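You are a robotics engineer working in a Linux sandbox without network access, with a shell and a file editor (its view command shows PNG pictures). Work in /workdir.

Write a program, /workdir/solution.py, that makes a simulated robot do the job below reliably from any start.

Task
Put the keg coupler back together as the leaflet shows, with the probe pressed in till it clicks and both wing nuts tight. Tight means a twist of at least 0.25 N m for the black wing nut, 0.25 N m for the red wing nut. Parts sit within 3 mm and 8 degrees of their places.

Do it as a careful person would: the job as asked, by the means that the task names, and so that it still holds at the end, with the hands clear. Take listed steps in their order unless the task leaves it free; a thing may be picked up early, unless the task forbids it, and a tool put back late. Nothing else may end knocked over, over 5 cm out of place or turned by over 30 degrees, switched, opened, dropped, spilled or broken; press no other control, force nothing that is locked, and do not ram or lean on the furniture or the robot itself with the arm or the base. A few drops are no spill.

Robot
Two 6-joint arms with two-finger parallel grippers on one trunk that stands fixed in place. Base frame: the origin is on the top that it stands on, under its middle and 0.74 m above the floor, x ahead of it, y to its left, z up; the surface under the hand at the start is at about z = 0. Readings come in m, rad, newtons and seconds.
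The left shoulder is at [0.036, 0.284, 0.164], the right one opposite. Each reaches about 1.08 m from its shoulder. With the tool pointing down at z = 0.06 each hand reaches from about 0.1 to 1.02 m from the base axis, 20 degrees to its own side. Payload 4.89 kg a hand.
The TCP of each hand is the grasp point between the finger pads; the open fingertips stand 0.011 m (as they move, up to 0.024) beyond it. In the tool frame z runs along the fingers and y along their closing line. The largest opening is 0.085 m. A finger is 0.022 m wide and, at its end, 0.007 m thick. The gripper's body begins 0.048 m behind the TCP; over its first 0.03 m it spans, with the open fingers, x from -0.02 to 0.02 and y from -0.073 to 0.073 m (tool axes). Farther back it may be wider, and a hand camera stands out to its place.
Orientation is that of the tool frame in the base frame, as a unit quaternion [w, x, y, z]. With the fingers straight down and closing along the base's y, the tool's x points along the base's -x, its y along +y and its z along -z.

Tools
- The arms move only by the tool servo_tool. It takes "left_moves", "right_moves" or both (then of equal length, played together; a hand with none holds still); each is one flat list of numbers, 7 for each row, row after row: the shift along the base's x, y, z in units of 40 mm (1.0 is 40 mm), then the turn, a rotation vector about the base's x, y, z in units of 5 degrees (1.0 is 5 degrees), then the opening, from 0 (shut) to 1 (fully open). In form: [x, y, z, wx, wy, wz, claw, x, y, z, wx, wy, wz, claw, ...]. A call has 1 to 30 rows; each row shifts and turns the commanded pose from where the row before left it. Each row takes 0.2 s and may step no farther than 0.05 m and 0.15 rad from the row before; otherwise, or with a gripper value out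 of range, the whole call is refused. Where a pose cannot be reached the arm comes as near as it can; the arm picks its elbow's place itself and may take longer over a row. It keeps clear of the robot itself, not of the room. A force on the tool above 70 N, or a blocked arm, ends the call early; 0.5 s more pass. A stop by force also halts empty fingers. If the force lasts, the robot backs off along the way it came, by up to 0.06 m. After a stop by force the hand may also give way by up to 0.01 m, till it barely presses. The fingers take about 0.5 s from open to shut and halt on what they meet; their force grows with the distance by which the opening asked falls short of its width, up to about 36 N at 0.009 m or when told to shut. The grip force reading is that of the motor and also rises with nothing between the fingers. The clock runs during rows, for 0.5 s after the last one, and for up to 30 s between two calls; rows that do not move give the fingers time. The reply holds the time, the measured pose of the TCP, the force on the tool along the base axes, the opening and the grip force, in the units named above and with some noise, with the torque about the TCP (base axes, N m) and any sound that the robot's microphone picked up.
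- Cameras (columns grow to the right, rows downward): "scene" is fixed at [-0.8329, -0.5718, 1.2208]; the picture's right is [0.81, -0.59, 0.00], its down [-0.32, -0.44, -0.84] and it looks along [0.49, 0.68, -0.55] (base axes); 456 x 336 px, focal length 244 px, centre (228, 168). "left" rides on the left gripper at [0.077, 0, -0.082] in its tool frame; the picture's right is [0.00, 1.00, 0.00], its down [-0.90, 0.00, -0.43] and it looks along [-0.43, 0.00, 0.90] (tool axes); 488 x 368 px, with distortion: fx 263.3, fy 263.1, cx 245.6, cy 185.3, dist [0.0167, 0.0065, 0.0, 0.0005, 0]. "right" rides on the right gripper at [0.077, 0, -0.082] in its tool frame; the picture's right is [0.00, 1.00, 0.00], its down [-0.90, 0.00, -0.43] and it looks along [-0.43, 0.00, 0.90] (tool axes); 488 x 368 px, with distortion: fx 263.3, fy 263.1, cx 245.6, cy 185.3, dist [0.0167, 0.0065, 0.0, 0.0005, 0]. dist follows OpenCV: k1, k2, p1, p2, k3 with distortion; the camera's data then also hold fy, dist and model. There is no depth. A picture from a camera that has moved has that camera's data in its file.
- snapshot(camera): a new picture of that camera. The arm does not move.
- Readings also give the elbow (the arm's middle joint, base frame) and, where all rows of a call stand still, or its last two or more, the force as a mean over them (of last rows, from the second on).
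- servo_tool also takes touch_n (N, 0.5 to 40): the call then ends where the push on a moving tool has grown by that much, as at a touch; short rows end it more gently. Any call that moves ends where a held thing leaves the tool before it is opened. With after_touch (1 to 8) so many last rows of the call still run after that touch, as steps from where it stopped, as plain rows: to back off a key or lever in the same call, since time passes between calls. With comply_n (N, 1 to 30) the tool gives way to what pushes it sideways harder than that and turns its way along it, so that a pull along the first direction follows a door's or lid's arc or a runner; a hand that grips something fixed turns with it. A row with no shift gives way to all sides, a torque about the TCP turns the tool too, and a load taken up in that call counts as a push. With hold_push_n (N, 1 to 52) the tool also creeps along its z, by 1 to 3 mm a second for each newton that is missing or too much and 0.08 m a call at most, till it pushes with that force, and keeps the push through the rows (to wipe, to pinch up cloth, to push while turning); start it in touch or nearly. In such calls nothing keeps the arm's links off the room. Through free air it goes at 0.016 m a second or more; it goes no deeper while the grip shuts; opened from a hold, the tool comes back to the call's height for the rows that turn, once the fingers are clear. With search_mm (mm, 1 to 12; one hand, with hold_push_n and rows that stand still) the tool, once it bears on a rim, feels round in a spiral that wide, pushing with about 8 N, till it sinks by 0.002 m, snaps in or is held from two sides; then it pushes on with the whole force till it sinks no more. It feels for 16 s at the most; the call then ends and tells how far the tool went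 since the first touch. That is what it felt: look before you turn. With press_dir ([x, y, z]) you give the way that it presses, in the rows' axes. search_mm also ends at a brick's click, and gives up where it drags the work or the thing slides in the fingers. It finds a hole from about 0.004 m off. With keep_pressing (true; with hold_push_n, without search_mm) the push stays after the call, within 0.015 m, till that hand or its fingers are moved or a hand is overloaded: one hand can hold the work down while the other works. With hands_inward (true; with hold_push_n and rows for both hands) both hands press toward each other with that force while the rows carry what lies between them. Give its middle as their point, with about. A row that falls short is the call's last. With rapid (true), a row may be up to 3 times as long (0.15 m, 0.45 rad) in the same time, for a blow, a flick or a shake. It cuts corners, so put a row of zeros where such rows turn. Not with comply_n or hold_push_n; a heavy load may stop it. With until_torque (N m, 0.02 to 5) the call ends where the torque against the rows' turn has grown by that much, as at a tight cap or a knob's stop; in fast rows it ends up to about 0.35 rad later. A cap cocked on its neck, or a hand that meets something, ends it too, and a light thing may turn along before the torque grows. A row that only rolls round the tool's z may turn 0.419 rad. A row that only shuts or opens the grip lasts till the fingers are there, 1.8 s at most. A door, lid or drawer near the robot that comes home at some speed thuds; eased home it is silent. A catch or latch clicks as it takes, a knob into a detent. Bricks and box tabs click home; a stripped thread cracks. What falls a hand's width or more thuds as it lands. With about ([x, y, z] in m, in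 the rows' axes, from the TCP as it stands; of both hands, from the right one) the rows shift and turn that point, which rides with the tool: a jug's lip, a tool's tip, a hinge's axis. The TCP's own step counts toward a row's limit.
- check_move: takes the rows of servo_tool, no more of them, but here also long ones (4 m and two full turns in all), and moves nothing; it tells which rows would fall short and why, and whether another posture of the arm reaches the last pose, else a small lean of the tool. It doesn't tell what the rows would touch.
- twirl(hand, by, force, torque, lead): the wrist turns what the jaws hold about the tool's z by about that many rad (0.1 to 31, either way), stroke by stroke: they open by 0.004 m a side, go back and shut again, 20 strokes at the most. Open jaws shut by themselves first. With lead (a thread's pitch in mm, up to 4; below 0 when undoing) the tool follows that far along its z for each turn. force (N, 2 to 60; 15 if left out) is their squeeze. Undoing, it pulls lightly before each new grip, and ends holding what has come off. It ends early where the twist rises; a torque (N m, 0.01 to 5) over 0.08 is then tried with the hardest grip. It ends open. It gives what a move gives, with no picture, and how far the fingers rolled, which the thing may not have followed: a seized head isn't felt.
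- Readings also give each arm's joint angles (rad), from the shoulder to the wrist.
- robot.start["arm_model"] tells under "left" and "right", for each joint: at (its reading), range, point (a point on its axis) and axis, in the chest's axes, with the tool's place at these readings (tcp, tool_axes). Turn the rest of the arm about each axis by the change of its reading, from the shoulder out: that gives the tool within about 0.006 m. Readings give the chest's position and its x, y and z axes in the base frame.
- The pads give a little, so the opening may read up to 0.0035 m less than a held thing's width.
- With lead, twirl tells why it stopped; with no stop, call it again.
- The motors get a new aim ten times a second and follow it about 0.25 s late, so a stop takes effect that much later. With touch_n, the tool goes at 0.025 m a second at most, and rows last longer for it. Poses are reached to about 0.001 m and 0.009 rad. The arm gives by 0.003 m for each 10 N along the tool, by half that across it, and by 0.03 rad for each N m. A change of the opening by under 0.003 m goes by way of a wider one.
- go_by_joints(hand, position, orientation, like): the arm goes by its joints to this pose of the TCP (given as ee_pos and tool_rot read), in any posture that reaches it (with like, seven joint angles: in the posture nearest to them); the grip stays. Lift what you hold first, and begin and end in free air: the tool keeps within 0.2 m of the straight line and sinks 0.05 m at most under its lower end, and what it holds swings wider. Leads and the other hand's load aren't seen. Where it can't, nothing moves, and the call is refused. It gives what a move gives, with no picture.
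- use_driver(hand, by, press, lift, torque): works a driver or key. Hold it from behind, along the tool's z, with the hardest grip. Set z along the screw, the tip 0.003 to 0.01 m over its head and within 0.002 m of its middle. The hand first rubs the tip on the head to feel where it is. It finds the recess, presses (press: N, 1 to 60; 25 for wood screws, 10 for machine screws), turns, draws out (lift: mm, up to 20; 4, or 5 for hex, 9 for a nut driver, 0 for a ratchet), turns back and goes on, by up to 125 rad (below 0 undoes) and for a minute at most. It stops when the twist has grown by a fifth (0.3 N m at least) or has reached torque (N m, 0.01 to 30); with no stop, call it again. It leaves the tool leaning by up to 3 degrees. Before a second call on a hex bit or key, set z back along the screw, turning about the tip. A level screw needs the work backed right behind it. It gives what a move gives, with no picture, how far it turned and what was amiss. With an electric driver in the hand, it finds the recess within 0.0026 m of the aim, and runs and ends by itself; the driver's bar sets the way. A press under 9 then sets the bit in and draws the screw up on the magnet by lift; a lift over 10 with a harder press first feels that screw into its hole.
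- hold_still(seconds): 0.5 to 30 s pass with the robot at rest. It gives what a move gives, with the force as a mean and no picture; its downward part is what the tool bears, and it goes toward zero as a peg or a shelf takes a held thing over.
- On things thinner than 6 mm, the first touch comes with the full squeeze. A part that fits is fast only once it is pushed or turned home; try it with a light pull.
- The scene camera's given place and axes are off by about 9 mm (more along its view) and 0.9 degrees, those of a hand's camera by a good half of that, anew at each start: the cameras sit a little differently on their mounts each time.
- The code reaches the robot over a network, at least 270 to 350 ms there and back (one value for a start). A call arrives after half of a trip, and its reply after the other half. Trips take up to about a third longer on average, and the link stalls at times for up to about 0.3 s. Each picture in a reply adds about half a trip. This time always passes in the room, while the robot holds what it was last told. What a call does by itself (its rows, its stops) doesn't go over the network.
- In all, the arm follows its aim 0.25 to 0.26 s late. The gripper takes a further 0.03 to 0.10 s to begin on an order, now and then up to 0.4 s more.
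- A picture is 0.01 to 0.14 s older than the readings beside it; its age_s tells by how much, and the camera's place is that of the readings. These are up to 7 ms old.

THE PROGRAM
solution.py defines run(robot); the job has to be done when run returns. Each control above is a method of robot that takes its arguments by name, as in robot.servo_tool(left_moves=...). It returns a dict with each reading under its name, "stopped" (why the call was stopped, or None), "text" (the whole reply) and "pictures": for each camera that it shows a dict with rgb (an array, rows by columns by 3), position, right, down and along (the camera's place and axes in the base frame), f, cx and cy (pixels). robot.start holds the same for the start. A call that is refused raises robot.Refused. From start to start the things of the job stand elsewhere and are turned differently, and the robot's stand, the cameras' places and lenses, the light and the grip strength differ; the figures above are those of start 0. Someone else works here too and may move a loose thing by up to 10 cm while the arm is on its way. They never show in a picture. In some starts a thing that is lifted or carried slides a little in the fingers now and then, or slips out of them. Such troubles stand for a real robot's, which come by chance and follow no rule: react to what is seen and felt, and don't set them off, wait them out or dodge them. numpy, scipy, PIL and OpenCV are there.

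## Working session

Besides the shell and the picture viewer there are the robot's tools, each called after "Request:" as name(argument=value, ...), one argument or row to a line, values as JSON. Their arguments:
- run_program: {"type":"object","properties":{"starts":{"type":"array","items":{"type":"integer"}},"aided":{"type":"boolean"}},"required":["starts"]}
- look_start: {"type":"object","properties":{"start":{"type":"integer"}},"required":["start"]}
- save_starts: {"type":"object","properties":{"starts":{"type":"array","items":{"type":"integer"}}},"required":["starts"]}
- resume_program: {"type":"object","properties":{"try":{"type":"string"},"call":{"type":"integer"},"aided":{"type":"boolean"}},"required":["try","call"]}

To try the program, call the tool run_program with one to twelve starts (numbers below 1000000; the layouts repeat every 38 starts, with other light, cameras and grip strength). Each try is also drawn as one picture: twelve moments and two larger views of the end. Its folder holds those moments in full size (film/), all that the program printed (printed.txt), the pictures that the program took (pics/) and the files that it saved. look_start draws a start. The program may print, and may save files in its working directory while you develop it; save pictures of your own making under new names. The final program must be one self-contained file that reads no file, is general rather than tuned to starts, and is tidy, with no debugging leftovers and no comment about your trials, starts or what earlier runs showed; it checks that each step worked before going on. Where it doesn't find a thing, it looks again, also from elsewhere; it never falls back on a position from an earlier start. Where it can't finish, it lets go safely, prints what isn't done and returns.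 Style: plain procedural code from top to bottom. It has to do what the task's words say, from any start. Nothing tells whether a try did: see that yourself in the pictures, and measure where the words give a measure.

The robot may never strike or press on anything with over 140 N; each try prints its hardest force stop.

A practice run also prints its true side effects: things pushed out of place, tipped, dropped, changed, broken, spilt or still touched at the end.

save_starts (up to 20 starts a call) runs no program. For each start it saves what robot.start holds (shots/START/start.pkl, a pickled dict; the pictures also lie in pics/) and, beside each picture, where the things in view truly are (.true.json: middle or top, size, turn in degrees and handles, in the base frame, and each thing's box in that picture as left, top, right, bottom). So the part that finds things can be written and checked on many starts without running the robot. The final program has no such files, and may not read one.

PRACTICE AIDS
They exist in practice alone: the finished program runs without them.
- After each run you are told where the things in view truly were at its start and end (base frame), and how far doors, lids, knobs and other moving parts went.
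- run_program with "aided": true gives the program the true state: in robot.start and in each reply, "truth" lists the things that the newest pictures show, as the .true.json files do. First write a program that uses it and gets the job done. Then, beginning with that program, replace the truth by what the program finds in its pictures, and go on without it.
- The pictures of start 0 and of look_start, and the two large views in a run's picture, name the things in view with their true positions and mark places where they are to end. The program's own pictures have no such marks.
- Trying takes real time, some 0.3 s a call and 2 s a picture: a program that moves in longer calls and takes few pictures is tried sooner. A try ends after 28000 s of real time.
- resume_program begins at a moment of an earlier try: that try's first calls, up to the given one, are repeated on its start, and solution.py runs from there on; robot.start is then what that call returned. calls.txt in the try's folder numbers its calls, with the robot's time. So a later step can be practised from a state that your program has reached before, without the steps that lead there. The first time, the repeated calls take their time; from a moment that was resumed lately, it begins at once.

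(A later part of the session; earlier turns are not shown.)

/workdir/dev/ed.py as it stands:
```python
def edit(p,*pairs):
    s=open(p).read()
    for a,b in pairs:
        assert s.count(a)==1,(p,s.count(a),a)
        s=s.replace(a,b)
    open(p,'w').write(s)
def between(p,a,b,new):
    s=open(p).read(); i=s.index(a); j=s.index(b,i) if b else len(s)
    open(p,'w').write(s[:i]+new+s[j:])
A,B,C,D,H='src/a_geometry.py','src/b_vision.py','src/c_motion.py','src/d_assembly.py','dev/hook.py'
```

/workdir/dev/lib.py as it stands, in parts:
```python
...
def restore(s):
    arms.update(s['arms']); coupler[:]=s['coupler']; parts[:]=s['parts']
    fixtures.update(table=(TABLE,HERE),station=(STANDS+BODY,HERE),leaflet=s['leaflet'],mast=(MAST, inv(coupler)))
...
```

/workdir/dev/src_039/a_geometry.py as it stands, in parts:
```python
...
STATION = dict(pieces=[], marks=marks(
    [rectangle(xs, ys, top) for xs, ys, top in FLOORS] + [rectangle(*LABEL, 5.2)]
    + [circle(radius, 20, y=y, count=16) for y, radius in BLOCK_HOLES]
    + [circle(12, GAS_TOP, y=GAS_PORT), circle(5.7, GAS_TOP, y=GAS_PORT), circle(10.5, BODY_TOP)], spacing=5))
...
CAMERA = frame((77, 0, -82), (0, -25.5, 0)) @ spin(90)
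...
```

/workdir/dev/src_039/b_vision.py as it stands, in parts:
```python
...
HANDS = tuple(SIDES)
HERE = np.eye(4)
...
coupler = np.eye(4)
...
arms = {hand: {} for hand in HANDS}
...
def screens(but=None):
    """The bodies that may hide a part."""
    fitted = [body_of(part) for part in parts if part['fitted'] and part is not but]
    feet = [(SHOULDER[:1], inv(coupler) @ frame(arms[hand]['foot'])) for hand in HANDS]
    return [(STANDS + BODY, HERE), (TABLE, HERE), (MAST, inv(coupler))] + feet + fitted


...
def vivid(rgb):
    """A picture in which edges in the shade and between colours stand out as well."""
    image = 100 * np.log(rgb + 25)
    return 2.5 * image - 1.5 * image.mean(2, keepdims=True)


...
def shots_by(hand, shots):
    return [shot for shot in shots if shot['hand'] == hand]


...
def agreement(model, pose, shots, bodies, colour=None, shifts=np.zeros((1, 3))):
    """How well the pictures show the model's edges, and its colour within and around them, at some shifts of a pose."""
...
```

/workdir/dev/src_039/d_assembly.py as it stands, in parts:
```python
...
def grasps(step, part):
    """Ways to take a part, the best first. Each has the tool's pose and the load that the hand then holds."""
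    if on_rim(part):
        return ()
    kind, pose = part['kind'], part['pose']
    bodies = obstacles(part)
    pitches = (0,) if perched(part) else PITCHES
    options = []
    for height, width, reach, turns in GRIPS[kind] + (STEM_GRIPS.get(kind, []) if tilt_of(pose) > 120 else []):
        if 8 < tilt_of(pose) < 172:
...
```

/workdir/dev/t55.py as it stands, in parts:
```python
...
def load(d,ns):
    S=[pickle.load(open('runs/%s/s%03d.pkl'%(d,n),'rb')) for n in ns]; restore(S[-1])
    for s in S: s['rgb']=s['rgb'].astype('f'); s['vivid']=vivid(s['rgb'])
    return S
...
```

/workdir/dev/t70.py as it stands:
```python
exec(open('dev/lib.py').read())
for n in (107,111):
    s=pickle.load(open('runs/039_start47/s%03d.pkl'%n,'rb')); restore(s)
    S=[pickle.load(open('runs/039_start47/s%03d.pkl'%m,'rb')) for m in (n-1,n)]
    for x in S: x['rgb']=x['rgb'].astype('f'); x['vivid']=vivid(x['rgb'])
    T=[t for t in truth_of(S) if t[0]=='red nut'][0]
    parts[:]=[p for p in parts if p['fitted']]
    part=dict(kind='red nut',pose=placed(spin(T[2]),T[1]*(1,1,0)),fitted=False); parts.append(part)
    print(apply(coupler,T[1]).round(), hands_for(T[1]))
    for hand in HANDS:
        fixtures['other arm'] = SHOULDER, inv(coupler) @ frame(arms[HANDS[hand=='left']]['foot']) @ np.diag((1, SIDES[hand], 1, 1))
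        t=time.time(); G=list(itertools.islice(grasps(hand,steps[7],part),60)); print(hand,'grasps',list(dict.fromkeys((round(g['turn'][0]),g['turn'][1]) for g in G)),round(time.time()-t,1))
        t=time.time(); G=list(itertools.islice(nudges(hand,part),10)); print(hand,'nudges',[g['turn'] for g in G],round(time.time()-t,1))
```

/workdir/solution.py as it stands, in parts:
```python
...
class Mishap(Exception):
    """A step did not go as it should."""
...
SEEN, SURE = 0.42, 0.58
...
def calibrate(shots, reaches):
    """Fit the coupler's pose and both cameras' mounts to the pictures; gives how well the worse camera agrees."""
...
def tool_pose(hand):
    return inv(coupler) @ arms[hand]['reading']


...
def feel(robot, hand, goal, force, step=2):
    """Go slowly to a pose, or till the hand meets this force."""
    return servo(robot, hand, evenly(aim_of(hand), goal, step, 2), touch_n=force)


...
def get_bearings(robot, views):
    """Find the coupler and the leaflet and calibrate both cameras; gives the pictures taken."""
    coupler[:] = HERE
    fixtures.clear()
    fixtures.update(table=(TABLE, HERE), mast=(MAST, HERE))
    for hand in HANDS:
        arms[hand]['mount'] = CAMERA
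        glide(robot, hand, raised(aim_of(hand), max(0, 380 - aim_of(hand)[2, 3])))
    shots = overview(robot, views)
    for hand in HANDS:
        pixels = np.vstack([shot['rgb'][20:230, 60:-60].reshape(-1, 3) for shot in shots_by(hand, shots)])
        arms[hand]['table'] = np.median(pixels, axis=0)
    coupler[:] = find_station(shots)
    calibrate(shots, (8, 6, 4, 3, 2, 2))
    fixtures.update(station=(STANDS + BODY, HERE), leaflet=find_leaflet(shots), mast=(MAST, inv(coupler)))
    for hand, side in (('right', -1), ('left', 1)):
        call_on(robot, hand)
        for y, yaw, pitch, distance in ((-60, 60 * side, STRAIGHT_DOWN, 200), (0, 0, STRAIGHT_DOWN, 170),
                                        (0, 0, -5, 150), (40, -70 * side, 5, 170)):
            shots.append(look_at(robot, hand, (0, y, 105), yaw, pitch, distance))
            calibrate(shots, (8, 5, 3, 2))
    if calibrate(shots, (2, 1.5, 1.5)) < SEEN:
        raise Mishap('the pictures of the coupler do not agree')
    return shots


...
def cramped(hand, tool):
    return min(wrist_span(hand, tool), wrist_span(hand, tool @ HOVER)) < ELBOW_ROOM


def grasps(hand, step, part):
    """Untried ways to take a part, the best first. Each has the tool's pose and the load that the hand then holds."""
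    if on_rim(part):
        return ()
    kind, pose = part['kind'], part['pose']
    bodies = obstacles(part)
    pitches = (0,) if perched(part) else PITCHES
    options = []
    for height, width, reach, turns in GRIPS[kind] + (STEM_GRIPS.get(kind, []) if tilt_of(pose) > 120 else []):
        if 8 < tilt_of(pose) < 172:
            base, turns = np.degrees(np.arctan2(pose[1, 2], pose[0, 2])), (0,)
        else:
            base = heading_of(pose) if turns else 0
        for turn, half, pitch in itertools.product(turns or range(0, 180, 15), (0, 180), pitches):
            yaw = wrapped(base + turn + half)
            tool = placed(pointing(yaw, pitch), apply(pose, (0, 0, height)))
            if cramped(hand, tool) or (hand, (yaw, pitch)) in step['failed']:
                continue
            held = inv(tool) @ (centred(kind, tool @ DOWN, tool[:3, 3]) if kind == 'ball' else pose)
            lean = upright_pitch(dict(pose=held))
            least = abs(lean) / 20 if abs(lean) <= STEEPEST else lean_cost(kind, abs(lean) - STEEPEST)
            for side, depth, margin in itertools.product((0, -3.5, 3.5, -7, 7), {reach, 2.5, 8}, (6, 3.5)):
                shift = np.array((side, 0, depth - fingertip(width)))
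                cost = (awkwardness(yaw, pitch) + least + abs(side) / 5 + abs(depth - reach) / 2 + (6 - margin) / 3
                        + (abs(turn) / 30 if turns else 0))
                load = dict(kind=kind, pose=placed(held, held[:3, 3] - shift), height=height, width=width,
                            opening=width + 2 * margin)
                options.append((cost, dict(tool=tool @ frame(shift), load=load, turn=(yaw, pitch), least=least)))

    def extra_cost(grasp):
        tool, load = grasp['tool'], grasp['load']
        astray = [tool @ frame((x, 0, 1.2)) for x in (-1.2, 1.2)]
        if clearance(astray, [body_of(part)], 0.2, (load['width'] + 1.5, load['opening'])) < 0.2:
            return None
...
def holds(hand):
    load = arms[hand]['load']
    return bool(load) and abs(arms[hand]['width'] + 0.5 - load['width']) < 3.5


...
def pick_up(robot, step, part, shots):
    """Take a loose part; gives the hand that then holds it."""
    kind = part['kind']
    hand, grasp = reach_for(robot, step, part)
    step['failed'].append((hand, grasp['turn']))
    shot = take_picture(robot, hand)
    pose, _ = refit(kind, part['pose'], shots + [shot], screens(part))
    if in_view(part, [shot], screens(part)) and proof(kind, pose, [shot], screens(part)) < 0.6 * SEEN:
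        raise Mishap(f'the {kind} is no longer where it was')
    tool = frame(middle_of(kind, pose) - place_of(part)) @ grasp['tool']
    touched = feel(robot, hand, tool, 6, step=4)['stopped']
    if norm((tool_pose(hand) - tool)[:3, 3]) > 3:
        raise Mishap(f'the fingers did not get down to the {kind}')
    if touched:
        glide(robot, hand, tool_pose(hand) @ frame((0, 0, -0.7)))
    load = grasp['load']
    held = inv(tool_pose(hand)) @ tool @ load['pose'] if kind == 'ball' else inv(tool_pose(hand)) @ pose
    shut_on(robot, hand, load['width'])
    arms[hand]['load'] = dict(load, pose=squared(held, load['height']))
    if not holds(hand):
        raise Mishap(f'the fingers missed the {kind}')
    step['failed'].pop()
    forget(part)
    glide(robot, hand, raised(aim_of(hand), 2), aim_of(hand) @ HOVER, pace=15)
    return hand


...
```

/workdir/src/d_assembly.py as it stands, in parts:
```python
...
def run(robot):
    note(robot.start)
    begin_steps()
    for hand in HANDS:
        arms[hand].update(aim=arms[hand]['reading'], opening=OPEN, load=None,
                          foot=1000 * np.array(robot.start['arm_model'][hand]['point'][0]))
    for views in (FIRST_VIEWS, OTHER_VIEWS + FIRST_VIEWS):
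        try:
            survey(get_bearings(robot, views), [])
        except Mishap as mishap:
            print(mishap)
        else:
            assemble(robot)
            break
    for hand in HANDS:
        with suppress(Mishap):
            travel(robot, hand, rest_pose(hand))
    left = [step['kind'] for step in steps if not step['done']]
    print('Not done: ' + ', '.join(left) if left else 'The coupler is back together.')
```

```bash
cd /workdir; sed -n 9,14p runs/040_start47/log.txt | cut -c1-230; sed -n 29,33p runs/040_start47/log.txt | cut -c1-230; echo; grep -n -A4 "locate ball" runs/039_start47/log.txt | cut -c1-230; echo;  grep -n -A4 "locate ball" runs/040_start85/log.txt | cut -c1-230; grep -h -B2 "did not get down" runs/03[79]_*/log.txt | cut -c1-200
```

```text
 208 servo [34]  asked tcp [  1.6   0.1 124.1] F[1. 0. 3.] T0.00 w24.5 ['heard: snap']
 234 locate ball s21 0.67 mid [ -34.7 -297.1    5.9] T0 Y0 err [-0.6  0.1 -0.1] true T0 Y167 known 8 real 689
 257 reach_for right yaw 0 pitch 25 open 24 held [-7.  0. 22.]
 262 servo [6]  asked tcp [ -21.7 -297.3   46.4] F[ 1. -1.  1.] T0.00 w24.0 []
 262 MISHAP in pick_up : the fingers did not get down to the ball s22
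 284 locate ball s24 0.67 mid [ -34.6 -297.     5.9] T0 Y0 err [-0.5  0.2 -0.1] true T0 Y167 known 8 real 740
 577 locate ball s34 0.71 mid [ -38.3 -231.3    5.9] T0 Y0 err [-0.2 -0.1 -0.1] true T126 Y135 known 8 real 1052
 589 reach_for right yaw 0 pitch 0 open 24 held [ 0.   0.  20.5]
 602 pick_up w12.2 g36 held [-0.5 -0.  27.1]
 608 regard_load s36 0.47 held [-0.2  0.  26.1] yaw -0 mid [ -1.2  -1.  156. ] T0 Y-0 err [-0.   0.1  0. ] true T129 Y134
 613 servo [3]  asked foot [ -0.7   0.4 124.5] F[-1. -0.  2.] T0.03 w12.2 []

17: 378 locate ball s30 0.66 mid [ -34.4 -296.8    5.9] T0 Y0 err [-0.3  0.3 -0.1] true T0 Y167 known 8 real 775
18- 408 reach_for right yaw 0 pitch 25 open 24 held [-7.  0. 22.]
19- 413 servo [6]  asked tcp [ -29.4 -297.8   30.5] F[ 1. -0. -1.] T0.01 w24.0 []
20- 420 MISHAP in pick_up : the fingers missed the ball s31
21: 443 locate ball s33 0.69 mid [ -37.3 -298.4    5.9] T0 Y0 err [-0.2  0.7 -0.1] true T23 Y168 known 8 real 841
22- 459 reach_for left yaw -165 pitch -15 open 24 held [ 7.   0.  20.5]
23- 472 pick_up w12.5 g36 held [ 4.3  0.  26.6]
24- 482 regard_load s35 0.51 held [ 4.9  0.3 26.1] yaw -0 mid [  1.2   1.1 154.5] T0 Y-0 err [-0.6  0.2  0.5] true T36 Y-30
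25- 487 servo [3]  asked foot [  0.4   0.6 124.5] F[ 0.  1. -1.] T0.00 w12.5 []

9: 230 locate ball s21 0.65 mid [ -34.6 -297.1    5.9] T0 Y0 err [-0.4  0.  -0.1] true T0 Y167 known 8 real 675
10- 253 reach_for right yaw 0 pitch 25 open 24 held [-7.  0. 22.]
11- 266 pick_up w11.9 g22 held [-7.2 -0.  28. ]
12- 272 regard_load s23 0.50 held [-7.2  0.  27.7] yaw 0 mid [ -0.1   0.9 154. ] T0 Y0 err [-0.  0.  0.] true T25 Y166
13- 277 servo [3]  asked foot [  0.4   0.2 122.8] F[-0.  0.  0.] T-0.03 w11.9 []
 473 locate tailpiece s40 0.72 mid [ 80.5 270.7  18.5] T0 Y0 err [-0.2 -0.1  0.5] true T0 Y155 known 8 real 717
 482 reach_for left yaw 0 pitch 0 open 22 held [-0.   0.  17.5]
 487 MISHAP in pick_up : the fingers did not get down to the tailpiece s41
--
 688 locate tailpiece s55 0.71 mid [ -89.5 -360.    18.5] T0 Y0 err [-0.1  0.1  0.5] true T0 Y-34 known 8 real 871
 703 reach_for left yaw 60 pitch 25 open 22 held [-0.   0.  17.5]
 708 MISHAP in pick_up : the fingers did not get down to the tailpiece s56
```

```bash
cd /workdir; cat src/b_vision.py | sed -n 1,330p
```

```text
# ---------------------------------------------------------------- what is known of the arms and the room

SIDES = {'left': 1, 'right': -1}
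HANDS = tuple(SIDES)
HERE = np.eye(4)
OPEN = 85.0

# The coupler's pose in the robot's base frame.
coupler = np.eye(4)
# For each hand: where its arm stands (foot), its camera's pose on it (mount), its commanded pose in the base frame
# (aim), its commanded opening, what it holds (load), the table's colour in its camera and its latest readings.
arms = {hand: {} for hand in HANDS}
# Bodies that stay where they are, by name.
fixtures = {}
# The parts as last seen, each with kind, pose and whether it is fitted.
parts = []


class Mishap(Exception):
    """A step did not go as it should."""


class NoWay(Mishap):
    """A hand cannot get to where it should."""


class Lost(Mishap):
    """A part cannot be found or got at."""


def body_of(part):
    return PARTS[part['kind']]['pieces'], part['pose']


def corners_of(kind, pose):
    return apply(pose, np.vstack([shape['corners'] for shape in PARTS[kind]['pieces']]))


def middle_of(kind, pose):
    top = max(shape['corners'][:, 2].max() for shape in PARTS[kind]['pieces'])
    return apply(pose, (0, 0, top / 2))


def place_of(part):
    return middle_of(part['kind'], part['pose'])


def loose(kind=None):
    return [part for part in parts if not part['fitted'] and kind in (None, part['kind'])]


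def perched(part):
    """Whether a part is up on the coupler."""
    return part['pose'][2, 3] > 50


def forget(part):
    parts[:] = [other for other in parts if other is not part]


def obstacles(but=None):
    return list(fixtures.values()) + [body_of(part) for part in parts if part is not but]


def screens(but=None):
    """The bodies that may hide a part."""
    fitted = [body_of(part) for part in parts if part['fitted'] and part is not but]
    feet = [(SHOULDER[:1], inv(coupler) @ frame(arms[hand]['foot'])) for hand in HANDS]
    return [(STANDS + BODY, HERE), (TABLE, HERE), (MAST, inv(coupler))] + feet + fitted


def floor_under(points):
    x, y = points[..., 0], points[..., 1]
    return sum(top * ((xs[0] < x) & (x < xs[1]) & (ys[0] < y) & (y < ys[1])) for xs, ys, top in FLOORS)


def dropped(kind, pose):
    """The pose moved up or down till the part bears on the table, the plate or the block under its middle."""
    return raised(pose, floor_under(middle_of(kind, pose)) - corners_of(kind, pose)[:, 2].min())


# ---------------------------------------------------------------- pictures

# Colours, from logarithms of a pixel's ratios to the table's colour: hue and chroma lie round neutral grey.
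COLOURS = {
    'retainer': dict(hue=(100, 155), chroma=(0.3, 9)),
    'red nut': dict(hue=(-40, 15), chroma=(0.45, 9)),
    'valve': dict(hue=(-76, -41), chroma=(0.38, 9)),
    'tailpiece': dict(hue=(-97, -66), chroma=(0.42, 9)),
    'black nut': dict(warmth=(-0.07, 0.3), chroma=(-9, 0.8), light=(-9, -0.1)),
    'probe': dict(chroma=(-9, 0.17)),
    'ball': dict(chroma=(-9, 0.2), light=(-0.45, 9)),
    'block': dict(warmth=(-9, -0.15), blueness=(-0.05, 0.3)),
    'paper': dict(warmth=(-0.05, 0.2), blueness=(-0.35, 0.05), light=(0.25, 9)),
}
SOFTNESS = dict(hue=8, chroma=0.1, warmth=0.08, blueness=0.08, light=0.2)


def note(reply):
    """Keep the readings of a reply."""
    for hand in HANDS:
        w, x, y, z = reply[hand + '_tool_rot']
        turn = Rotation.from_quat((x, y, z, w)).as_rotvec(degrees=True)
        arms[hand].update(reading=frame(1000 * np.array(reply[hand + '_ee_pos']), turn),
                          width=1000 * reply[hand + '_width'], force=np.array(reply[hand + '_wrist_force']))


def vivid(rgb):
    """A picture in which edges in the shade and between colours stand out as well."""
    image = 100 * np.log(rgb + 25)
    return 2.5 * image - 1.5 * image.mean(2, keepdims=True)


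def take_picture(robot, hand):
    note(robot.hold_still(seconds=0.5))
    picture = robot.snapshot(camera=hand)['pictures'][hand]
    rgb = picture['rgb'].astype(np.float32)
    return dict(hand=hand, rgb=rgb, vivid=vivid(rgb), reading=arms[hand]['reading'],
                width=round(arms[hand]['width']), focal=(picture['f'], picture.get('fy', picture['f'])),
                centre=(picture['cx'], picture['cy']), dist=picture.get('dist', np.zeros(5)))


def shots_by(hand, shots):
    return [shot for shot in shots if shot['hand'] == hand]


def tool_of(shot):
    return inv(coupler) @ shot['reading']


def camera_of(shot):
    return tool_of(shot) @ arms[shot['hand']]['mount']


def project(shot, points, camera=None):
    local = apply(inv(camera_of(shot) if camera is None else camera), np.atleast_2d(points))
    a, b = (local[:, :2] / np.maximum(local[:, 2:], 5)).T
    k1, k2, p1, p2, k3 = shot['dist']
    r2 = np.minimum(a * a + b * b, 2)
    scale = 1 + r2 * (k1 + r2 * (k2 + r2 * k3))
    bent = np.c_[a * scale + 2 * p1 * a * b + p2 * (r2 + 2 * a * a), b * scale + p1 * (r2 + 2 * b * b) + 2 * p2 * a * b]
    return bent * shot['focal'] + shot['centre']


def sample(image, pixels, way=cv2.INTER_LINEAR):
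    """The image's values at a grid of pixels; zero beyond its border."""
    return cv2.remap(image, pixels.astype(np.float32), None, way)


def cover(shot, bodies):
    """The pixels that these bodies cover."""
    mask = np.zeros(shot['rgb'].shape[:2], np.uint8)
    for pieces, pose in bodies:
        for shape in pieces:
            corners = np.clip(project(shot, apply(pose, shape['corners'])), -4000, 4000)
            cv2.fillConvexPoly(mask, cv2.convexHull(np.round(corners * 8).astype(np.int32)), 1, shift=3)
    return mask


def likeness(shot, colour):
    """How well each pixel has this colour, from 0 to 1."""
    if colour not in shot:
        ratio = np.log((cv2.GaussianBlur(shot['rgb'], (0, 0), 0.6) + 8) / (arms[shot['hand']]['table'] + 8))
        light = ratio[..., 1]
        warmth, blueness = ratio[..., 0] - light - 0.18, ratio[..., 2] - light - 0.22
        traits = dict(light=light, warmth=warmth, blueness=blueness, chroma=np.hypot(warmth, blueness),
                      hue=np.degrees(np.arctan2(blueness, warmth)))
        shares = [np.minimum(traits[name] - low, high - traits[name]) / SOFTNESS[name] + 0.5
                  for name, (low, high) in COLOURS[colour].items()]
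        shot[colour] = np.clip(np.min(shares, axis=0), 0, 1).astype(np.float32)
    return shot[colour]


def lines_of(shot):
    """For each pixel the way across an edge there, as a vector at twice its angle, of length up to 1."""
    if 'lines' not in shot:
        image = cv2.GaussianBlur(shot['vivid'], (0, 0), 0.7)
        across, down = (cv2.Sobel(image, cv2.CV_32F, *order, scale=1 / 8) for order in ((1, 0), (0, 1)))
        doubled = np.dstack([(across ** 2 - down ** 2).sum(2), 2 * (across * down).sum(2)])
        power = norm(doubled, axis=2) + 1e-6
        ridge = np.maximum(np.sqrt(power) - cv2.GaussianBlur(np.sqrt(power), (0, 0), 1.5), 0)
        shot['lines'] = doubled * (ridge / (ridge + 1.5) / power)[..., None]
    return shot['lines']


def floor_grid(middle, reach, step):
    xs, ys = (np.arange(-r, r + step / 2, step) + m for m, r in zip(middle, reach))
    return np.dstack([*np.meshgrid(xs, ys, indexing='ij'), np.zeros((len(xs), len(ys)))])


def mosaic(shots, colour, grid, bodies=()):
    """How well the points of a grid show a colour, over the pictures in which fingers and bodies don't cover them."""
    total, weight = 0, 0.3
    for shot in shots:
        pixels = project(shot, grid.reshape(-1, 3)).reshape(*grid.shape[:2], 2)
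        mask = cover(shot, [(fingers(shot['width']), tool_of(shot)), *bodies])
        seen = sample(1 - cv2.dilate(mask, np.ones((3, 3))).astype(np.float32), pixels)
        total, weight = total + seen * sample(likeness(shot, colour), pixels), weight + seen
    return total / weight


# ---------------------------------------------------------------- fitting a model to pictures

def edge_points(model, pose, shot, bodies, camera=None):
    """The model's edge points that a picture shows: in the model's frame, as pixels, and the normals there."""
    camera = camera_of(shot) if camera is None else camera
    eye = apply(inv(pose), camera[:3, 3])
    rows = [model['marks']]
    for shape in model['pieces']:
        point, _, one, two = shape['edges'].transpose(1, 0, 2)
        facing = [((eye - point) * normal).sum(1) > 0 for normal in (one, two)]
        rows.append(shape['edges'][(facing[0] != facing[1]) | (facing[0] & ((one * two).sum(1) < 0.6)), :2])
    points, ways = np.vstack(rows).transpose(1, 0, 2)
    rays = (points - eye) / norm(points - eye, axis=1, keepdims=True)
    pixels = project(shot, apply(pose, points), camera)
    size = np.array(shot['rgb'].shape[1::-1])
    keep = (abs((rays * ways).sum(1)) < 0.93) & ((pixels > 4) & (pixels < size - 5)).all(1)
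    keep[keep] = ~hidden(apply(pose, points[keep]), camera[:3, 3],
                         [(model['pieces'], pose), (fingers(shot['width']), tool_of(shot)), *bodies])
    along = project(shot, apply(pose, points + 0.1 * ways), camera)[keep] - pixels[keep]
    return points[keep], pixels[keep], along[:, ::-1] * (-1, 1) / norm(along, axis=1, keepdims=True)


def find_edges(shot, pixels, normals, reach):
    """How far along each normal the likeliest edge lies, and how much it counts."""
    spots = np.arange(-reach - 1, reach + 1.01, 0.5)
    lines = pixels[:, None] + spots[:, None] * normals[:, None]
    sideways = normals[:, None, ::-1] * (-1, 1)
    profile = sum(sample(shot['vivid'], lines + shift * sideways, cv2.INTER_CUBIC) for shift in (-0.7, 0, 0.7)) / 3
    slope = norm(profile[:, 2:] - profile[:, :-2], axis=2)
    before, inner, after = slope[:, :-2], slope[:, 1:-1], slope[:, 2:]
    peaks = np.sqrt(inner) * (inner >= before) * (inner >= after) * np.exp(-0.7 * (spots[2:-2] / reach) ** 2)
    best = np.arange(len(peaks)), peaks.argmax(1)
    fine = (before - after)[best] / np.minimum(2 * (before + after - 2 * inner)[best], -1e-6)
    return spots[2:-2][best[1]] + np.clip(fine, -0.5, 0.5) / 2, np.clip((peaks[best] - 1.3) / 2.5, 0, 1)


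def refine(model, shots, poses_at, spreads, reaches, bodies):
    """The numbers x for which the (model, camera) poses that poses_at(x, shot) gives fit the pictures' edges best.

    Each number is expected within its spread of zero; the edges are sought within each of the reaches in turn."""
    x = np.zeros(len(spreads))
    prior = 1 / np.square(spreads)
    for reach in reaches:
        slopes, offsets, weights = [np.zeros((0, len(x)))], [[]], [[]]
        for shot in shots:
            pose, camera = poses_at(x, shot)
            points, pixels, normals = edge_points(model, pose, shot, bodies, camera)
            if len(points) > 5:
                nudged = [poses_at(x + 0.01 * unit, shot) for unit in np.eye(len(x))]
                slopes.append(np.array([((project(shot, apply(pose, points), camera) - pixels) * normals).sum(1) / 0.01
                                        for pose, camera in nudged]).T)
                offset, weight = find_edges(shot, pixels, normals, reach)
                offsets.append(offset)
                weights.append(weight)
        slopes, offsets, weights = map(np.concatenate, (slopes, offsets, weights))
        step = np.zeros(len(x))
        for scale in np.geomspace(reach, max(reach / 5, 0.35), 6):
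            trust = weights / (1 + ((offsets - slopes @ step) / scale) ** 2)
            step = np.linalg.solve(slopes.T * trust @ slopes + np.diag(prior), slopes.T * trust @ offsets - prior * x)
        x = x + step
    return x


def agreement(model, pose, shots, bodies, colour=None, shifts=np.zeros((1, 3))):
    """How well the pictures show the model's edges, and its colour within and around them, at some shifts of a pose."""
    total, weight = np.zeros((3, len(shifts))), 10
    for shot in shots:
        _, pixels, normals = edge_points(model, pose, shot, bodies)
        if len(pixels) > 5:
            slides = (project(shot, pose[:3, 3] + shifts) - project(shot, pose[:3, 3]))[:, None]
            doubled = np.c_[normals[:, 0] ** 2 - normals[:, 1] ** 2, 2 * normals.prod(1)]
            total[0] += np.max([(sample(lines_of(shot), pixels + side * normals + slides) * doubled).sum(2)
                                for side in (-0.6, 0, 0.6)], axis=0).sum(1)
            if colour:
                sides = np.vstack([pixels + side * normals for side in (-3.5, -1.5, 2.5, 4.5)])
                within = sample(cover(shot, [(model['pieces'], pose)]), sides[None], cv2.INTER_NEAREST)[0] > 0
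                shares = np.c_[within / max(within.sum(), 1), ~within / max((~within).sum(), 1)]
                total[1:] += (sample(likeness(shot, colour), sides + slides) @ shares).T * len(pixels)
            weight += len(pixels)
    return total / weight


def rings_seen(pose, shots, bodies):
    """How clearly the pictures with a free view show both black rings of a probe at this pose, from 0 to 1."""
    darkness = []
    for shot in shots:
        eye = camera_of(shot)[:3, 3]
        x, y, _ = apply(inv(pose), eye)
        points = apply(pose, [apply(spin(np.degrees(np.arctan2(y, x)) + angle), (10, 0, ring + offset))
                              for ring in PROBE_RINGS for offset in (-4.5, -0.7, 0.7, 4.5) for angle in (-30, 0, 30)])
        if not hidden(points, eye, [(fingers(shot['width']), tool_of(shot)), *bodies]).any():
            light = np.log(sample(shot['rgb'].mean(2), project(shot, points)[None]) + 10).reshape(2, 4, 3)
            darkness.append(np.median(light[:, ::3].min(1) - light[:, 1:3].min(1), axis=1).min())
    return np.clip(np.array(darkness) / 0.2, 0, 1).sum() / max(len(darkness), 1)


def proof(kind, pose, shots, bodies):
    """How well the pictures bear out a part at this pose."""
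    edges, within, _ = agreement(PARTS[kind], pose, shots, bodies, kind)[:, 0]
    if kind == 'probe' and 60 < tilt_of(pose) < 120:
        edges += 0.37 * rings_seen(pose, shots, bodies) - 0.1
    return edges * min(1, within / (0.4 if pose[2, 3] < 40 else 0.1))


def best_fit(fits):
    return max(fits, key=lambda fit: fit[1])


def settle(kind, pose, shots, bodies, spreads, reaches=(3, 2, 1.5), axes=HERE):
    """The part's pose, fitted by shifts and turns about its middle along these axes, and how well it then agrees."""
    pivot = placed(axes, middle_of(kind, pose))

    def pose_at(x):
        return pivot @ frame(x[:3], x[3:]) @ inv(pivot) @ pose

    cameras = {id(shot): camera_of(shot) for shot in shots}
    best = refine(PARTS[kind], shots, lambda x, shot: (pose_at(x), cameras[id(shot)]), spreads, reaches, bodies)
    return pose_at(best), proof(kind, pose_at(best), shots, bodies)


# ---------------------------------------------------------------- finding the coupler, the leaflet and the parts

# The ways in which each part can rest: its tilt, and its turn about its own axis.
RESTS = {
    'probe': [(0, 0), (180, 0), (86, 90), (80, 0)],
    'ball': [(0, 0)],
    'retainer': [(0, 0), (180, 0), (73, 0)],
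```

```bash
cd /workdir; sed -n 330,513p src/b_vision.py
```

```text
    'retainer': [(0, 0), (180, 0), (73, 0)],
    'tailpiece': [(0, 0), (23, 0), (101, 0)],
    'valve': [(0, 0), (180, 0), (70, 0)],
    'black nut': [(0, 0), (180, 0), (162, 90), (90, 60), (90, 120)],
    'red nut': [(0, 0), (180, 0), (162, 90), (90, 60), (90, 120)],
}
ROUND = ('ball', 'retainer', 'tailpiece', 'valve')
BRIGHT = ('retainer', 'tailpiece', 'valve', 'red nut')
# The heights at which each part's colour shows best from above, and the radius of that patch.
PATCHES = {'probe': ((68, 14), 11), 'ball': ((6,), 5), 'retainer': ((11,), 9), 'tailpiece': ((9,), 9),
           'valve': ((15,), 9), 'black nut': ((14,), 15), 'red nut': ((14,), 15)}
# The proof at which a part counts as seen, and at which nothing better is sought.
SEEN, SURE = 0.42, 0.58


def best_match(shots, colour, grid, pattern, reach, angles, bodies=()):
    """The score and the pose at which a pattern of weights for places best fits a colour on a level grid."""
    image = mosaic(shots, colour, grid, bodies)
    around = floor_grid((0, 0), reach, norm(grid[1, 0] - grid[0, 0]))
    matches = []
    for angle in angles:
        weights = pattern(apply(spin(-angle), around)).astype(np.float32)
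        _, score, _, (column, row) = cv2.minMaxLoc(cv2.matchTemplate(image, weights, cv2.TM_CCORR))
        matches.append((score, placed(spin(angle), (grid[row, column] - around[0, 0]) * (1, 1, 0))))
    return max(matches, key=lambda match: match[0])


def blocks_pattern(places):
    blocks = (floor_under(places) > 10).astype(float)
    return (blocks - cv2.GaussianBlur(blocks, (0, 0), 4)) / blocks.sum()


def find_station(shots):
    """The coupler's rough pose in the robot's base frame, from the two blocks beside it."""
    grid = floor_grid((280, 0), (500, 700), 4) + (0, 0, 20)
    score, pose = best_match(shots, 'block', grid, blocks_pattern, (380, 380), range(-180, 180, 2))
    if score < 0.1:
        raise Mishap('the coupler is not in sight')
    return pose


def calibrate(shots, reaches):
    """Fit the coupler's pose and both cameras' mounts to the pictures; gives how well the worse camera agrees."""
    def station_at(x):
        return coupler @ frame((x[0], x[1], 0), (0, 0, x[2]))

    def mount_at(x, hand):
        error = x[3:9] if hand == 'left' else x[9:]
        return arms[hand]['mount'] @ frame(error[:3], error[3:])

    x = refine(STATION, shots, lambda x, shot: (HERE, inv(station_at(x)) @ shot['reading'] @ mount_at(x, shot['hand'])),
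               (5, 5, 2) + (3, 3, 6, 0.4, 0.4, 0.4) * 2, reaches, screens())
    coupler[:] = station_at(x)
    for hand in HANDS:
        arms[hand]['mount'] = mount_at(x, hand)
    return min(agreement(STATION, HERE, shots_by(hand, shots), screens())[0, 0] for hand in HANDS)


def margin_pattern(places):
    """The leaflet's lower margin, with bare table in front of it and at its ends."""
    x, y = places[..., 0], abs(places[..., 1])
    margin = (0 <= x) & (x < 12) & (y < 210)
    near = (-12 <= x) & (x < 12) & (y < 250) & ~margin
    far = (-100 <= x) & (x < -12) & (y < 210)
    return margin / margin.sum() - (near / near.sum() + far / far.sum())


def find_leaflet(shots):
    """The standing leaflet as a body, from the line in which its page meets the table."""
    grid = floor_grid((195, 0), (366, 600), 3)
    angles = np.arange(-35, 35.1, 0.5)
    score, pose = best_match(shots, 'paper', grid, margin_pattern, (228, 270), angles, [(BODY, HERE)])
    if score < 0.2:
        raise Mishap('the leaflet is not in sight')
    return LEAFLET, pose


def sightings(kind, shots, middle, reach):
    """The places in this area that show the part's colour, the clearest first."""
    step = 2.5
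    grid = floor_grid(middle, reach, step)
    floor = floor_under(grid)
    heights, radius = PATCHES[kind]
    label = [piece(np.vstack([rectangle(*LABEL, z) for z in (5, 5.5)]), spacing=50)] if kind == 'red nut' else []
    bodies = [(BODY + label, HERE)] + [body_of(part) for part in parts if part['fitted']]
    free = np.min([outside(pieces[0], apply(inv(pose), grid.reshape(-1, 3) + (0, 0, 9)))
                   for pieces, pose in (fixtures['leaflet'], fixtures['mast'])], axis=0) > 0
    found = []
    for height in heights:
        grid[..., 2] = floor + height
        shown = mosaic(shots, kind, grid, bodies)
        patch = np.subtract(*(cv2.GaussianBlur(shown, (0, 0), blur * radius / step) for blur in (0.6, 1.8)))
        peaks = (patch == cv2.dilate(patch, np.ones((11, 11)))) & (patch > 0.07) & free.reshape(patch.shape)
        found += list(zip(patch[peaks], grid[peaks]))
    return [place for _, place in sorted(found, key=lambda row: -row[0])]


def level(kind, pose):
    """The same pose of a round part, turned about its axis so that its y lies level."""
    if kind not in ROUND:
        return pose
    heading = np.degrees(np.arctan2(pose[1, 2], pose[0, 2])) if 1 < tilt_of(pose) < 179 else 0
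    return placed(spin(heading) @ frame(turn=(0, tilt_of(pose), 0)), pose[:3, 3])


def centred(kind, pose, place):
    return frame(place - middle_of(kind, pose)) @ pose


def best_shots(place, shots):
    """The three pictures that show most of a place, and from nearest."""
    around = place + np.vstack([circle(10, z, count=6) for z in (-4, 4)])

    def worth(shot):
        eye = camera_of(shot)[:3, 3]
        seen = (abs(project(shot, around) - shot['centre']) < np.array(shot['centre']) - 12).all(1)
        if seen.any():
            seen &= ~hidden(around, eye, screens() + [(fingers(shot['width']), tool_of(shot))])
        return seen.mean() ** 2 / norm(eye - place)

    return sorted(shots, key=worth, reverse=True)[:3]


def slid(kind, pose, place, shots):
    """How well a part that is turned like this agrees at best near a place, and its pose there."""
    shifts = floor_grid((0, 0), (12, 12), 1.5).reshape(-1, 3)
    pose = dropped(kind, centred(kind, pose, place))
    scores = (0.5, 0.5, -0.5) @ agreement(PARTS[kind], pose, shots, screens(), kind, shifts)
    return scores.max(), dropped(kind, frame(shifts[scores.argmax()]) @ pose)


def promise(kind, place, shots):
    """A quick guess at how well a part fits near a place."""
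    lying = [spin(heading) @ frame(turn=(0, 86, 0)) for heading in range(0, 180, 20) if kind == 'probe']
    return max(slid(kind, pose, place, shots)[0] for pose in [HERE] + lying)


def refit(kind, pose, shots, bodies, reaches=(3, 2, 1.5)):
    """A resting part's pose and proof, fitted by sliding it; a lying one may lean where that fits clearly better."""
    turn = 0.01 if kind == 'ball' else 10
    flat = settle(kind, pose, shots, bodies, (4, 4, 0.02, 0.01, 0.01, turn), reaches)
    if tilt_of(pose) > 1:
        leaning = settle(kind, flat[0], shots, bodies, (4, 4, 2, 6, 6, turn), reaches)
        if leaning[1] > flat[1] + 0.04 and (leaning[0] - dropped(kind, leaning[0]))[2, 3] > -1.5:
            return leaning
    return flat


def identify(kind, place, shots):
    """How well the pictures bear out a part of this kind near this place, and how it would lie there."""
    results = []
    for tilt, roll in RESTS[kind]:
        headings = range(0, 360, 10) if tilt % 180 else [0] if kind in ROUND else range(0, 180, 6)
        shifts = (-22, 0, 22) if kind == 'probe' and tilt % 180 else (0,)
        rest = frame(turn=(0, tilt, 0)) @ spin(roll)
        tries = [slid(kind, spin(heading) @ rest, place + shift * spin(heading)[:3, 0], shots)
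                 for heading in headings for shift in shifts]
        for _, pose in sorted(tries, key=lambda row: -row[0])[:2]:
            pose, score = refit(kind, pose, shots, screens(), (4, 3, 2, 1.5))
            results.append((score * (0.97 if tilt else 1), level(kind, pose)))
        if max(score for score, _ in results) > SURE:
            break
    return max(results, key=lambda row: row[0])


def find_parts(shots, wanted, middle, reach, dismissed):
    """Add the loose parts in this area to those known, of the wanted kinds and no more of each than are wanted."""
    candidates = []
    for kind in dict.fromkeys(wanted):
        known = [place for other, place in dismissed if other == kind] + [place_of(part) for part in loose()]
        places = [(place, best_shots(place, shots)) for place in sightings(kind, shots, middle, reach)[:40]
                  if all(norm((place - spot)[:2]) > 12 for spot in known)]
        order = np.argsort([-promise(kind, *place) - 0.3 / (1 + rank) for rank, place in enumerate(places)])
        for number in order[:wanted.count(kind) + (7 if kind == 'probe' else 2)]:
            score, pose = identify(kind, *places[number])
            if score > SEEN * (0.8 if kind in BRIGHT else 1) and not overlap(PARTS[kind]['pieces'], pose, screens(), 4):
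                candidates.append((score, pose, kind))
            if sum(row[0] > SURE and row[2] == kind for row in candidates) >= wanted.count(kind):
                break
    wanted = list(wanted)
    for _, pose, kind in sorted(candidates, key=lambda row: -row[0]):
        if kind in wanted and not overlap(PARTS[kind]['pieces'], pose, map(body_of, loose()), 4):
            parts.append(dict(kind=kind, pose=pose, fitted=False))
            wanted.remove(kind)
```

```bash
cd /workdir; cat > dev/t71.py <<'EOF'
exec(open('dev/lib.py').read())
for d in sorted(glob.glob(sys.argv[1])):
    S=[pickle.load(open(f,'rb')) for f in sorted(glob.glob(d+'/s0[0-3]?.pkl'))]
    k=next(i for i,s in enumerate(S) if 'get_bearings' not in s['by'])
    G=[S[:k]] if k<=16 else [S[:14],S[14:k]]
    out=[]
    for g in G:
        after=S[S.index(g[-1]) if False else g[-1]['n']+1]
        restore(after if len(G)==1 or g is G[1] else g[-1])
        for s in g: s['rgb']=s['rgb'].astype('f'); s['vivid']=vivid(s['rgb'])
        out.append('%s %s %s'%(coupler[:2,3].round(1),[round(agreement(STATION,HERE,shots_by(h,g),screens())[0,0],2) for h in HANDS],[ (inv(CAMERA)@arms[h]['mount'])[:3,3].round(1) for h in HANDS]))
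    print(d[5:],*out)
EOF
python dev/t71.py 'runs/0[34][079]_*' 2>&1 | cut -c1-250
```

```text
030_start10 [315.2  -9.6] [np.float64(0.75), np.float64(0.73)] [array([-1.1, -1. , -1.9]), array([-0.3,  1.6,  4.8])]
030_start11 [265.1  90.1] [np.float64(0.8), np.float64(0.8)] [array([-5.1, -1.2, -3.2]), array([  3.8,   2.1, -12.2])]
030_start12 [215.2  40.4] [np.float64(0.81), np.float64(0.78)] [array([ 1.4, -2.4, -8.6]), array([ 0.9, -3.8,  2. ])]
030_start13 [315.1 -59.9] [np.float64(0.76), np.float64(0.81)] [array([-3.5, -2.2, -7.9]), array([ 2.4, -1.4,  8. ])]
030_start15 [315.2 -59.6] [np.float64(0.81), np.float64(0.79)] [array([ 6.9, -1.6, -1.7]), array([ 2.1, -0.2, -2.7])]
030_start16 [315.2  90.2] [np.float64(0.77), np.float64(0.76)] [array([ 1.3,  4.1, -4. ]), array([-2. ,  2.3,  3.4])]
030_start2 [315.2 -59.7] [np.float64(0.78), np.float64(0.77)] [array([ 0.1, -1.8, -7.8]), array([  6.4,   3.1, -10.4])]
030_start9 [215.   40.2] [np.float64(0.81), np.float64(0.82)] [array([ 3.3, -0.1, -7.8]), array([-6.4,  1.5,  5.2])]
037_start39 [315.3  -9.9] [np.float64(0.77), np.float64(0.81)] [array([ -3.6,  -1.9, -12.1]), array([-4.2,  1.5,  7.6])]
037_start40 [315.4 -59.7] [np.float64(0.77), np.float64(0.81)] [array([ 0.3,  0.1, -9.1]), array([ 1.4, -2. ,  3.6])]
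037_start41 [315.   -9.9] [np.float64(0.77), np.float64(0.78)] [array([ 0.1, -2. , -1.7]), array([ 1.2, -3.1,  0.3])]
037_start42 [265.3  90.1] [np.float64(0.79), np.float64(0.78)] [array([ 1.4,  3.7, -6. ]), array([-0.7, -0.1, -3.5])]
037_start43 [315.1  -9.7] [np.float64(0.82), np.float64(0.82)] [array([2.1, 2. , 1.6]), array([1.7, 2.8, 2. ])]
037_start44 [265.2  40.2] [np.float64(0.71), np.float64(0.81)] [array([ 1.6, -0.9,  2.2]), array([ 0.9, -0.4,  5.2])]
037_start45 [315.3  40.2] [np.float64(0.8), np.float64(0.79)] [array([ 4.6, -2.8, -6.6]), array([-1.3,  2.5, -7.4])]
037_start46 [265.1  -9.7] [np.float64(0.73), np.float64(0.82)] [array([ 0.8, -2.3, -0.6]), array([ 1.8,  2.6, -4.5])]
037_start50 [215.2  40.3] [np.float64(0.8), np.float64(0.76)] [array([-1.6, -3.6,  3.3]), array([ 0.6, -3.3,  7.4])]
037_start52 [315.3  40.4] [np.float64(0.76), np.float64(0.81)] [array([ 0.5,  0.1, 15.1]), array([-0.3,  1.1,  2.7])]
037_start54 [315.1  90.2] [np.float64(0.77), np.float64(0.75)] [array([3.6, 6.1, 0.9]), array([-1.6, -0.3, -4.4])]
037_start55 [315.2 -59.8] [np.float64(0.78), np.float64(0.75)] [array([ 0.8, -0.7,  8.2]), array([ 0.6, -0.4, -2. ])]
039_start47 [215.3  40.1] [np.float64(0.74), np.float64(0.82)] [array([-3.4,  0.1,  4.1]), array([-2.7,  2.2,  1.1])]
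039_start49 [265.2  90.3] [np.float64(0.76), np.float64(0.77)] [array([ 5.2, -2.6,  3. ]), array([ 3.1,  0.6, -3.3])]
039_start56 [315.1  40. ] [np.float64(0.78), np.float64(0.82)] [array([-0. , -1.4,  6.4]), array([ 2.8, -0.8,  1.4])]
039_start57 [265.3  90.1] [np.float64(0.78), np.float64(0.77)] [array([2.1, 5.4, 0.5]), array([ 3.2, -5.1,  4.2])]
039_start58 [315.2  40.2] [np.float64(0.79), np.float64(0.81)] [array([1.5, 1.9, 8.7]), array([ 8.2,  2.4, -1.2])]
039_start59 [315.1 -59.7] [np.float64(0.76), np.float64(0.76)] [array([-0.9, -0.8, -0.4]), array([ 3.6, -4.5, -3.8])]
039_start60 [315.3  -9.9] [np.float64(0.78), np.float64(0.82)] [array([-1.8,  0.9, -7.4]), array([-0.5,  3.9, -8. ])]
039_start61 [315.2  -9.9] [np.float64(0.75), np.float64(0.76)] [array([ 2. , -5.6,  5.4]), array([-2.2,  2.6,  5.5])]
039_start62 [315.2  -9.9] [np.float64(0.81), np.float64(0.8)] [array([-1.1, -1.1, -1.7]), array([-4.5,  0.9,  7.5])]
039_start63 [315.2  -9.9] [np.float64(0.77), np.float64(0.79)] [array([ 5. , -2.1,  3.7]), array([0.2, 5.4, 2.4])]
039_start76 [315.1  40.2] [np.float64(0.75), np.float64(0.79)] [array([-1.5,  4.6, -7.7]), array([ 5.4, -0.9,  2.3])]
039_start89 [315.3 -59.8] [np.float64(0.77), np.float64(0.78)] [array([-1.5, -2.2, -9.2]), array([ 0.7, -1.2,  1.9])]
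040_start47 [215.2  40.2] [np.float64(0.74), np.float64(0.82)] [array([-4.5,  0.1,  3.7]), array([-2.7,  2.1,  1.4])]
040_start77 [315.   -9.7] [np.float64(0.77), np.float64(0.74)] [array([-3.7,  0.3,  1.4]), array([-2.7,  3. ,  1.7])]
040_start78 [315.2 -59.8] [np.float64(0.77), np.float64(0.72)] [array([2.4, 2. , 5.5]), array([0.4, 1.3, 0.7])]
040_start79 [315.2  -9.8] [np.float64(0.76), np.float64(0.78)] [array([-1.6, -2.2, -6. ]), array([-7.3,  0.3, -3.9])]
040_start80 [265.3  90.1] [np.float64(0.79), np.float64(0.76)] [array([ 4.4, -3.7, -0.8]), array([-5.1, -2.8, 13. ])]
040_start81 [315.2  -9.8] [np.float64(0.25), np.float64(0.83)] [array([12.2,  0.9,  0.2]), array([ 7.2, -0.6, -2.4])] [315.2  -9.7] [np.float64(0.77), np.float64(0.82)] [array([-6.2,  1.9, -0.6]), array([ 7.1, -0.5, -2.4])]
040_start82 [264.9  40.2] [np.float64(0.76), np.float64(0.78)] [array([ 1. , -0.3,  4.6]), array([ 2.9, -2. ,  0.3])]
040_start83 [315.2  40.2] [np.float64(0.77), np.float64(0.79)] [array([-2.3, -2.9,  9.1]), array([ 6. ,  2.6, -9. ])]
040_start84 [265.2 -10. ] [np.float64(0.75), np.float64(0.77)] [array([ 0.2, -2.4,  3.7]), array([-2. ,  1.8, -5.7])]
040_start85 [215.1  40.1] [np.float64(0.79), np.float64(0.83)] [array([-3.5, -3.2, -1.6]), array([-7.9, -3.6,  8. ])]
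040_start86 [315.1  -9.7] [np.float64(0.74), np.float64(0.78)] [array([ 0.6, -2.5, -7.3]), array([ 1.3, -1.3,  4.1])]
040_start87 [265.3  90.1] [np.float64(0.8), np.float64(0.79)] [array([1. , 4.1, 9.3]), array([-1.4,  4.7, -6.8])]
```

```bash
cd /workdir; cp -r src dev/src_040; cat > /tmp/e3.py <<'EOF'
exec(open('dev/ed.py').read())
edit(C, ("    if calibrate(shots, (2, 1.5, 1.5)) < SEEN:", "    if calibrate(shots, (2, 1.5, 1.5)) < SURE:"))
edit(D,
('''    """Untried ways to take a part, the best first. Each has the tool's pose and the load that the hand then holds."""''',
 '''    """Ways to take a part, the best first. Each has the tool's pose and the load that the hand then holds."""'''),
('''            if cramped(hand, tool) or (hand, (yaw, pitch)) in step['failed']:
''', '''            failures = step['failed'].count((hand, (yaw, pitch)))
            if failures > 1 or cramped(hand, tool):
'''),
('''                        + (abs(turn) / 30 if turns else 0))
''', '''                        + (abs(turn) / 30 if turns else 0) + 8 * failures)
'''),
('''    touched = feel(robot, hand, tool, 6, step=4)['stopped']
    if norm((tool_pose(hand) - tool)[:3, 3]) > 3:
        raise Mishap(f'the fingers did not get down to the {kind}')
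''', '''    for _ in range(2):
        touched = feel(robot, hand, tool, 6, step=4)['stopped']
        if norm((tool_pose(hand) - tool)[:3, 3]) < 3:
            break
    else:
        raise Mishap(f'the fingers did not get down to the {kind}')
'''))
EOF
python /tmp/e3.py; awk 'length>120{print FILENAME": "FNR": "length}' src/*.py; cat src/[a-z]_*.py > solution.py; python -c "import solution"; python -m pyflakes solution.py 2>&1 | head; python dev/t70.py | cut -c1-200; sed -n 1,60p solution.py; grep -n "pickle\|open(\|truth\|_log" solution.py
```

```text
python3.13: No module named pyflakes
[105. 285.  12.] ['right', 'left']
left grasps [(-24, 35), (-9, 45), (-39, 35), (-24, 45), (-9, 52), (-39, 45), (6, 52), (-24, 52), (156, -36), (141, -36), (81, -36), (-99, 35)] 3.5
left nudges [(-75, 30), (-75, 45), (-90, 30), (90, -30), (-90, 45), (105, -30), (-45, 30), (-75, 45), (-60, 30), (-135, 45)] 3.9
right grasps [] 6.0
right nudges [(30, 58), (0, 58), (0, 58), (0, 58), (0, 58), (0, 58), (0, 58), (0, 58), (0, 58), (0, 58)] 17.9
[119. 275.  12.] ['right', 'left']
left grasps [(-5, 35), (10, 45), (-20, 35), (-5, 45), (-80, 25), (10, 52), (-20, 45), (100, -28), (-5, 52), (-80, 35), (-20, 52), (100, -36), (175, -36)] 2.1
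left nudges [(-45, 30), (-60, 30), (-60, 30), (-75, 30), (-75, 30), (-90, 30), (90, -30), (-45, 30), (-60, 30), (105, -30)] 1.7
right grasps [] 4.6
right nudges [(30, 58), (30, 58), (30, 58), (30, 58), (30, 58), (30, 58), (15, 58), (15, 58), (30, 58), (30, 58)] 13.0
"""Put the keg coupler back together as its leaflet shows.

Lengths are in mm and angles in degrees. Poses are 4 x 4 matrices in the coupler's frame: its origin lies on the
table under the main bore, y points to the gas port and z up. Each arm finds that frame with its own camera.
"""
import heapq
import itertools
from collections import Counter
from contextlib import suppress
from functools import lru_cache

import cv2
import numpy as np
from numpy.linalg import inv, norm
from scipy.spatial import ConvexHull
from scipy.spatial.transform import Rotation


# ---------------------------------------------------------------- poses and convex shapes

def frame(place=(0, 0, 0), turn=(0, 0, 0)):
    """The pose with this origin and this rotation vector."""
    pose = np.eye(4)
    pose[:3, :3] = Rotation.from_rotvec(turn, degrees=True).as_matrix()
    pose[:3, 3] = place
    return pose


def spin(angle):
    return frame(turn=(0, 0, angle))


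def raised(pose, height):
    return frame((0, 0, height)) @ pose


def placed(pose, place):
    """The same orientation at another place."""
    pose = pose.copy()
    pose[:3, 3] = place
    return pose


def apply(pose, points):
    return np.asarray(points) @ pose[:3, :3].T + pose[:3, 3]


def turn_between(first, second):
    return Rotation.from_matrix(second[:3, :3] @ first[:3, :3].T).as_rotvec(degrees=True)


def tilt_of(pose):
    return np.degrees(np.arccos(np.clip(pose[2, 2], -1, 1)))


def heading_of(pose):
    return np.degrees(np.arctan2(pose[1, 0], pose[0, 0]))


def along_edge(start, end, spacing):
```

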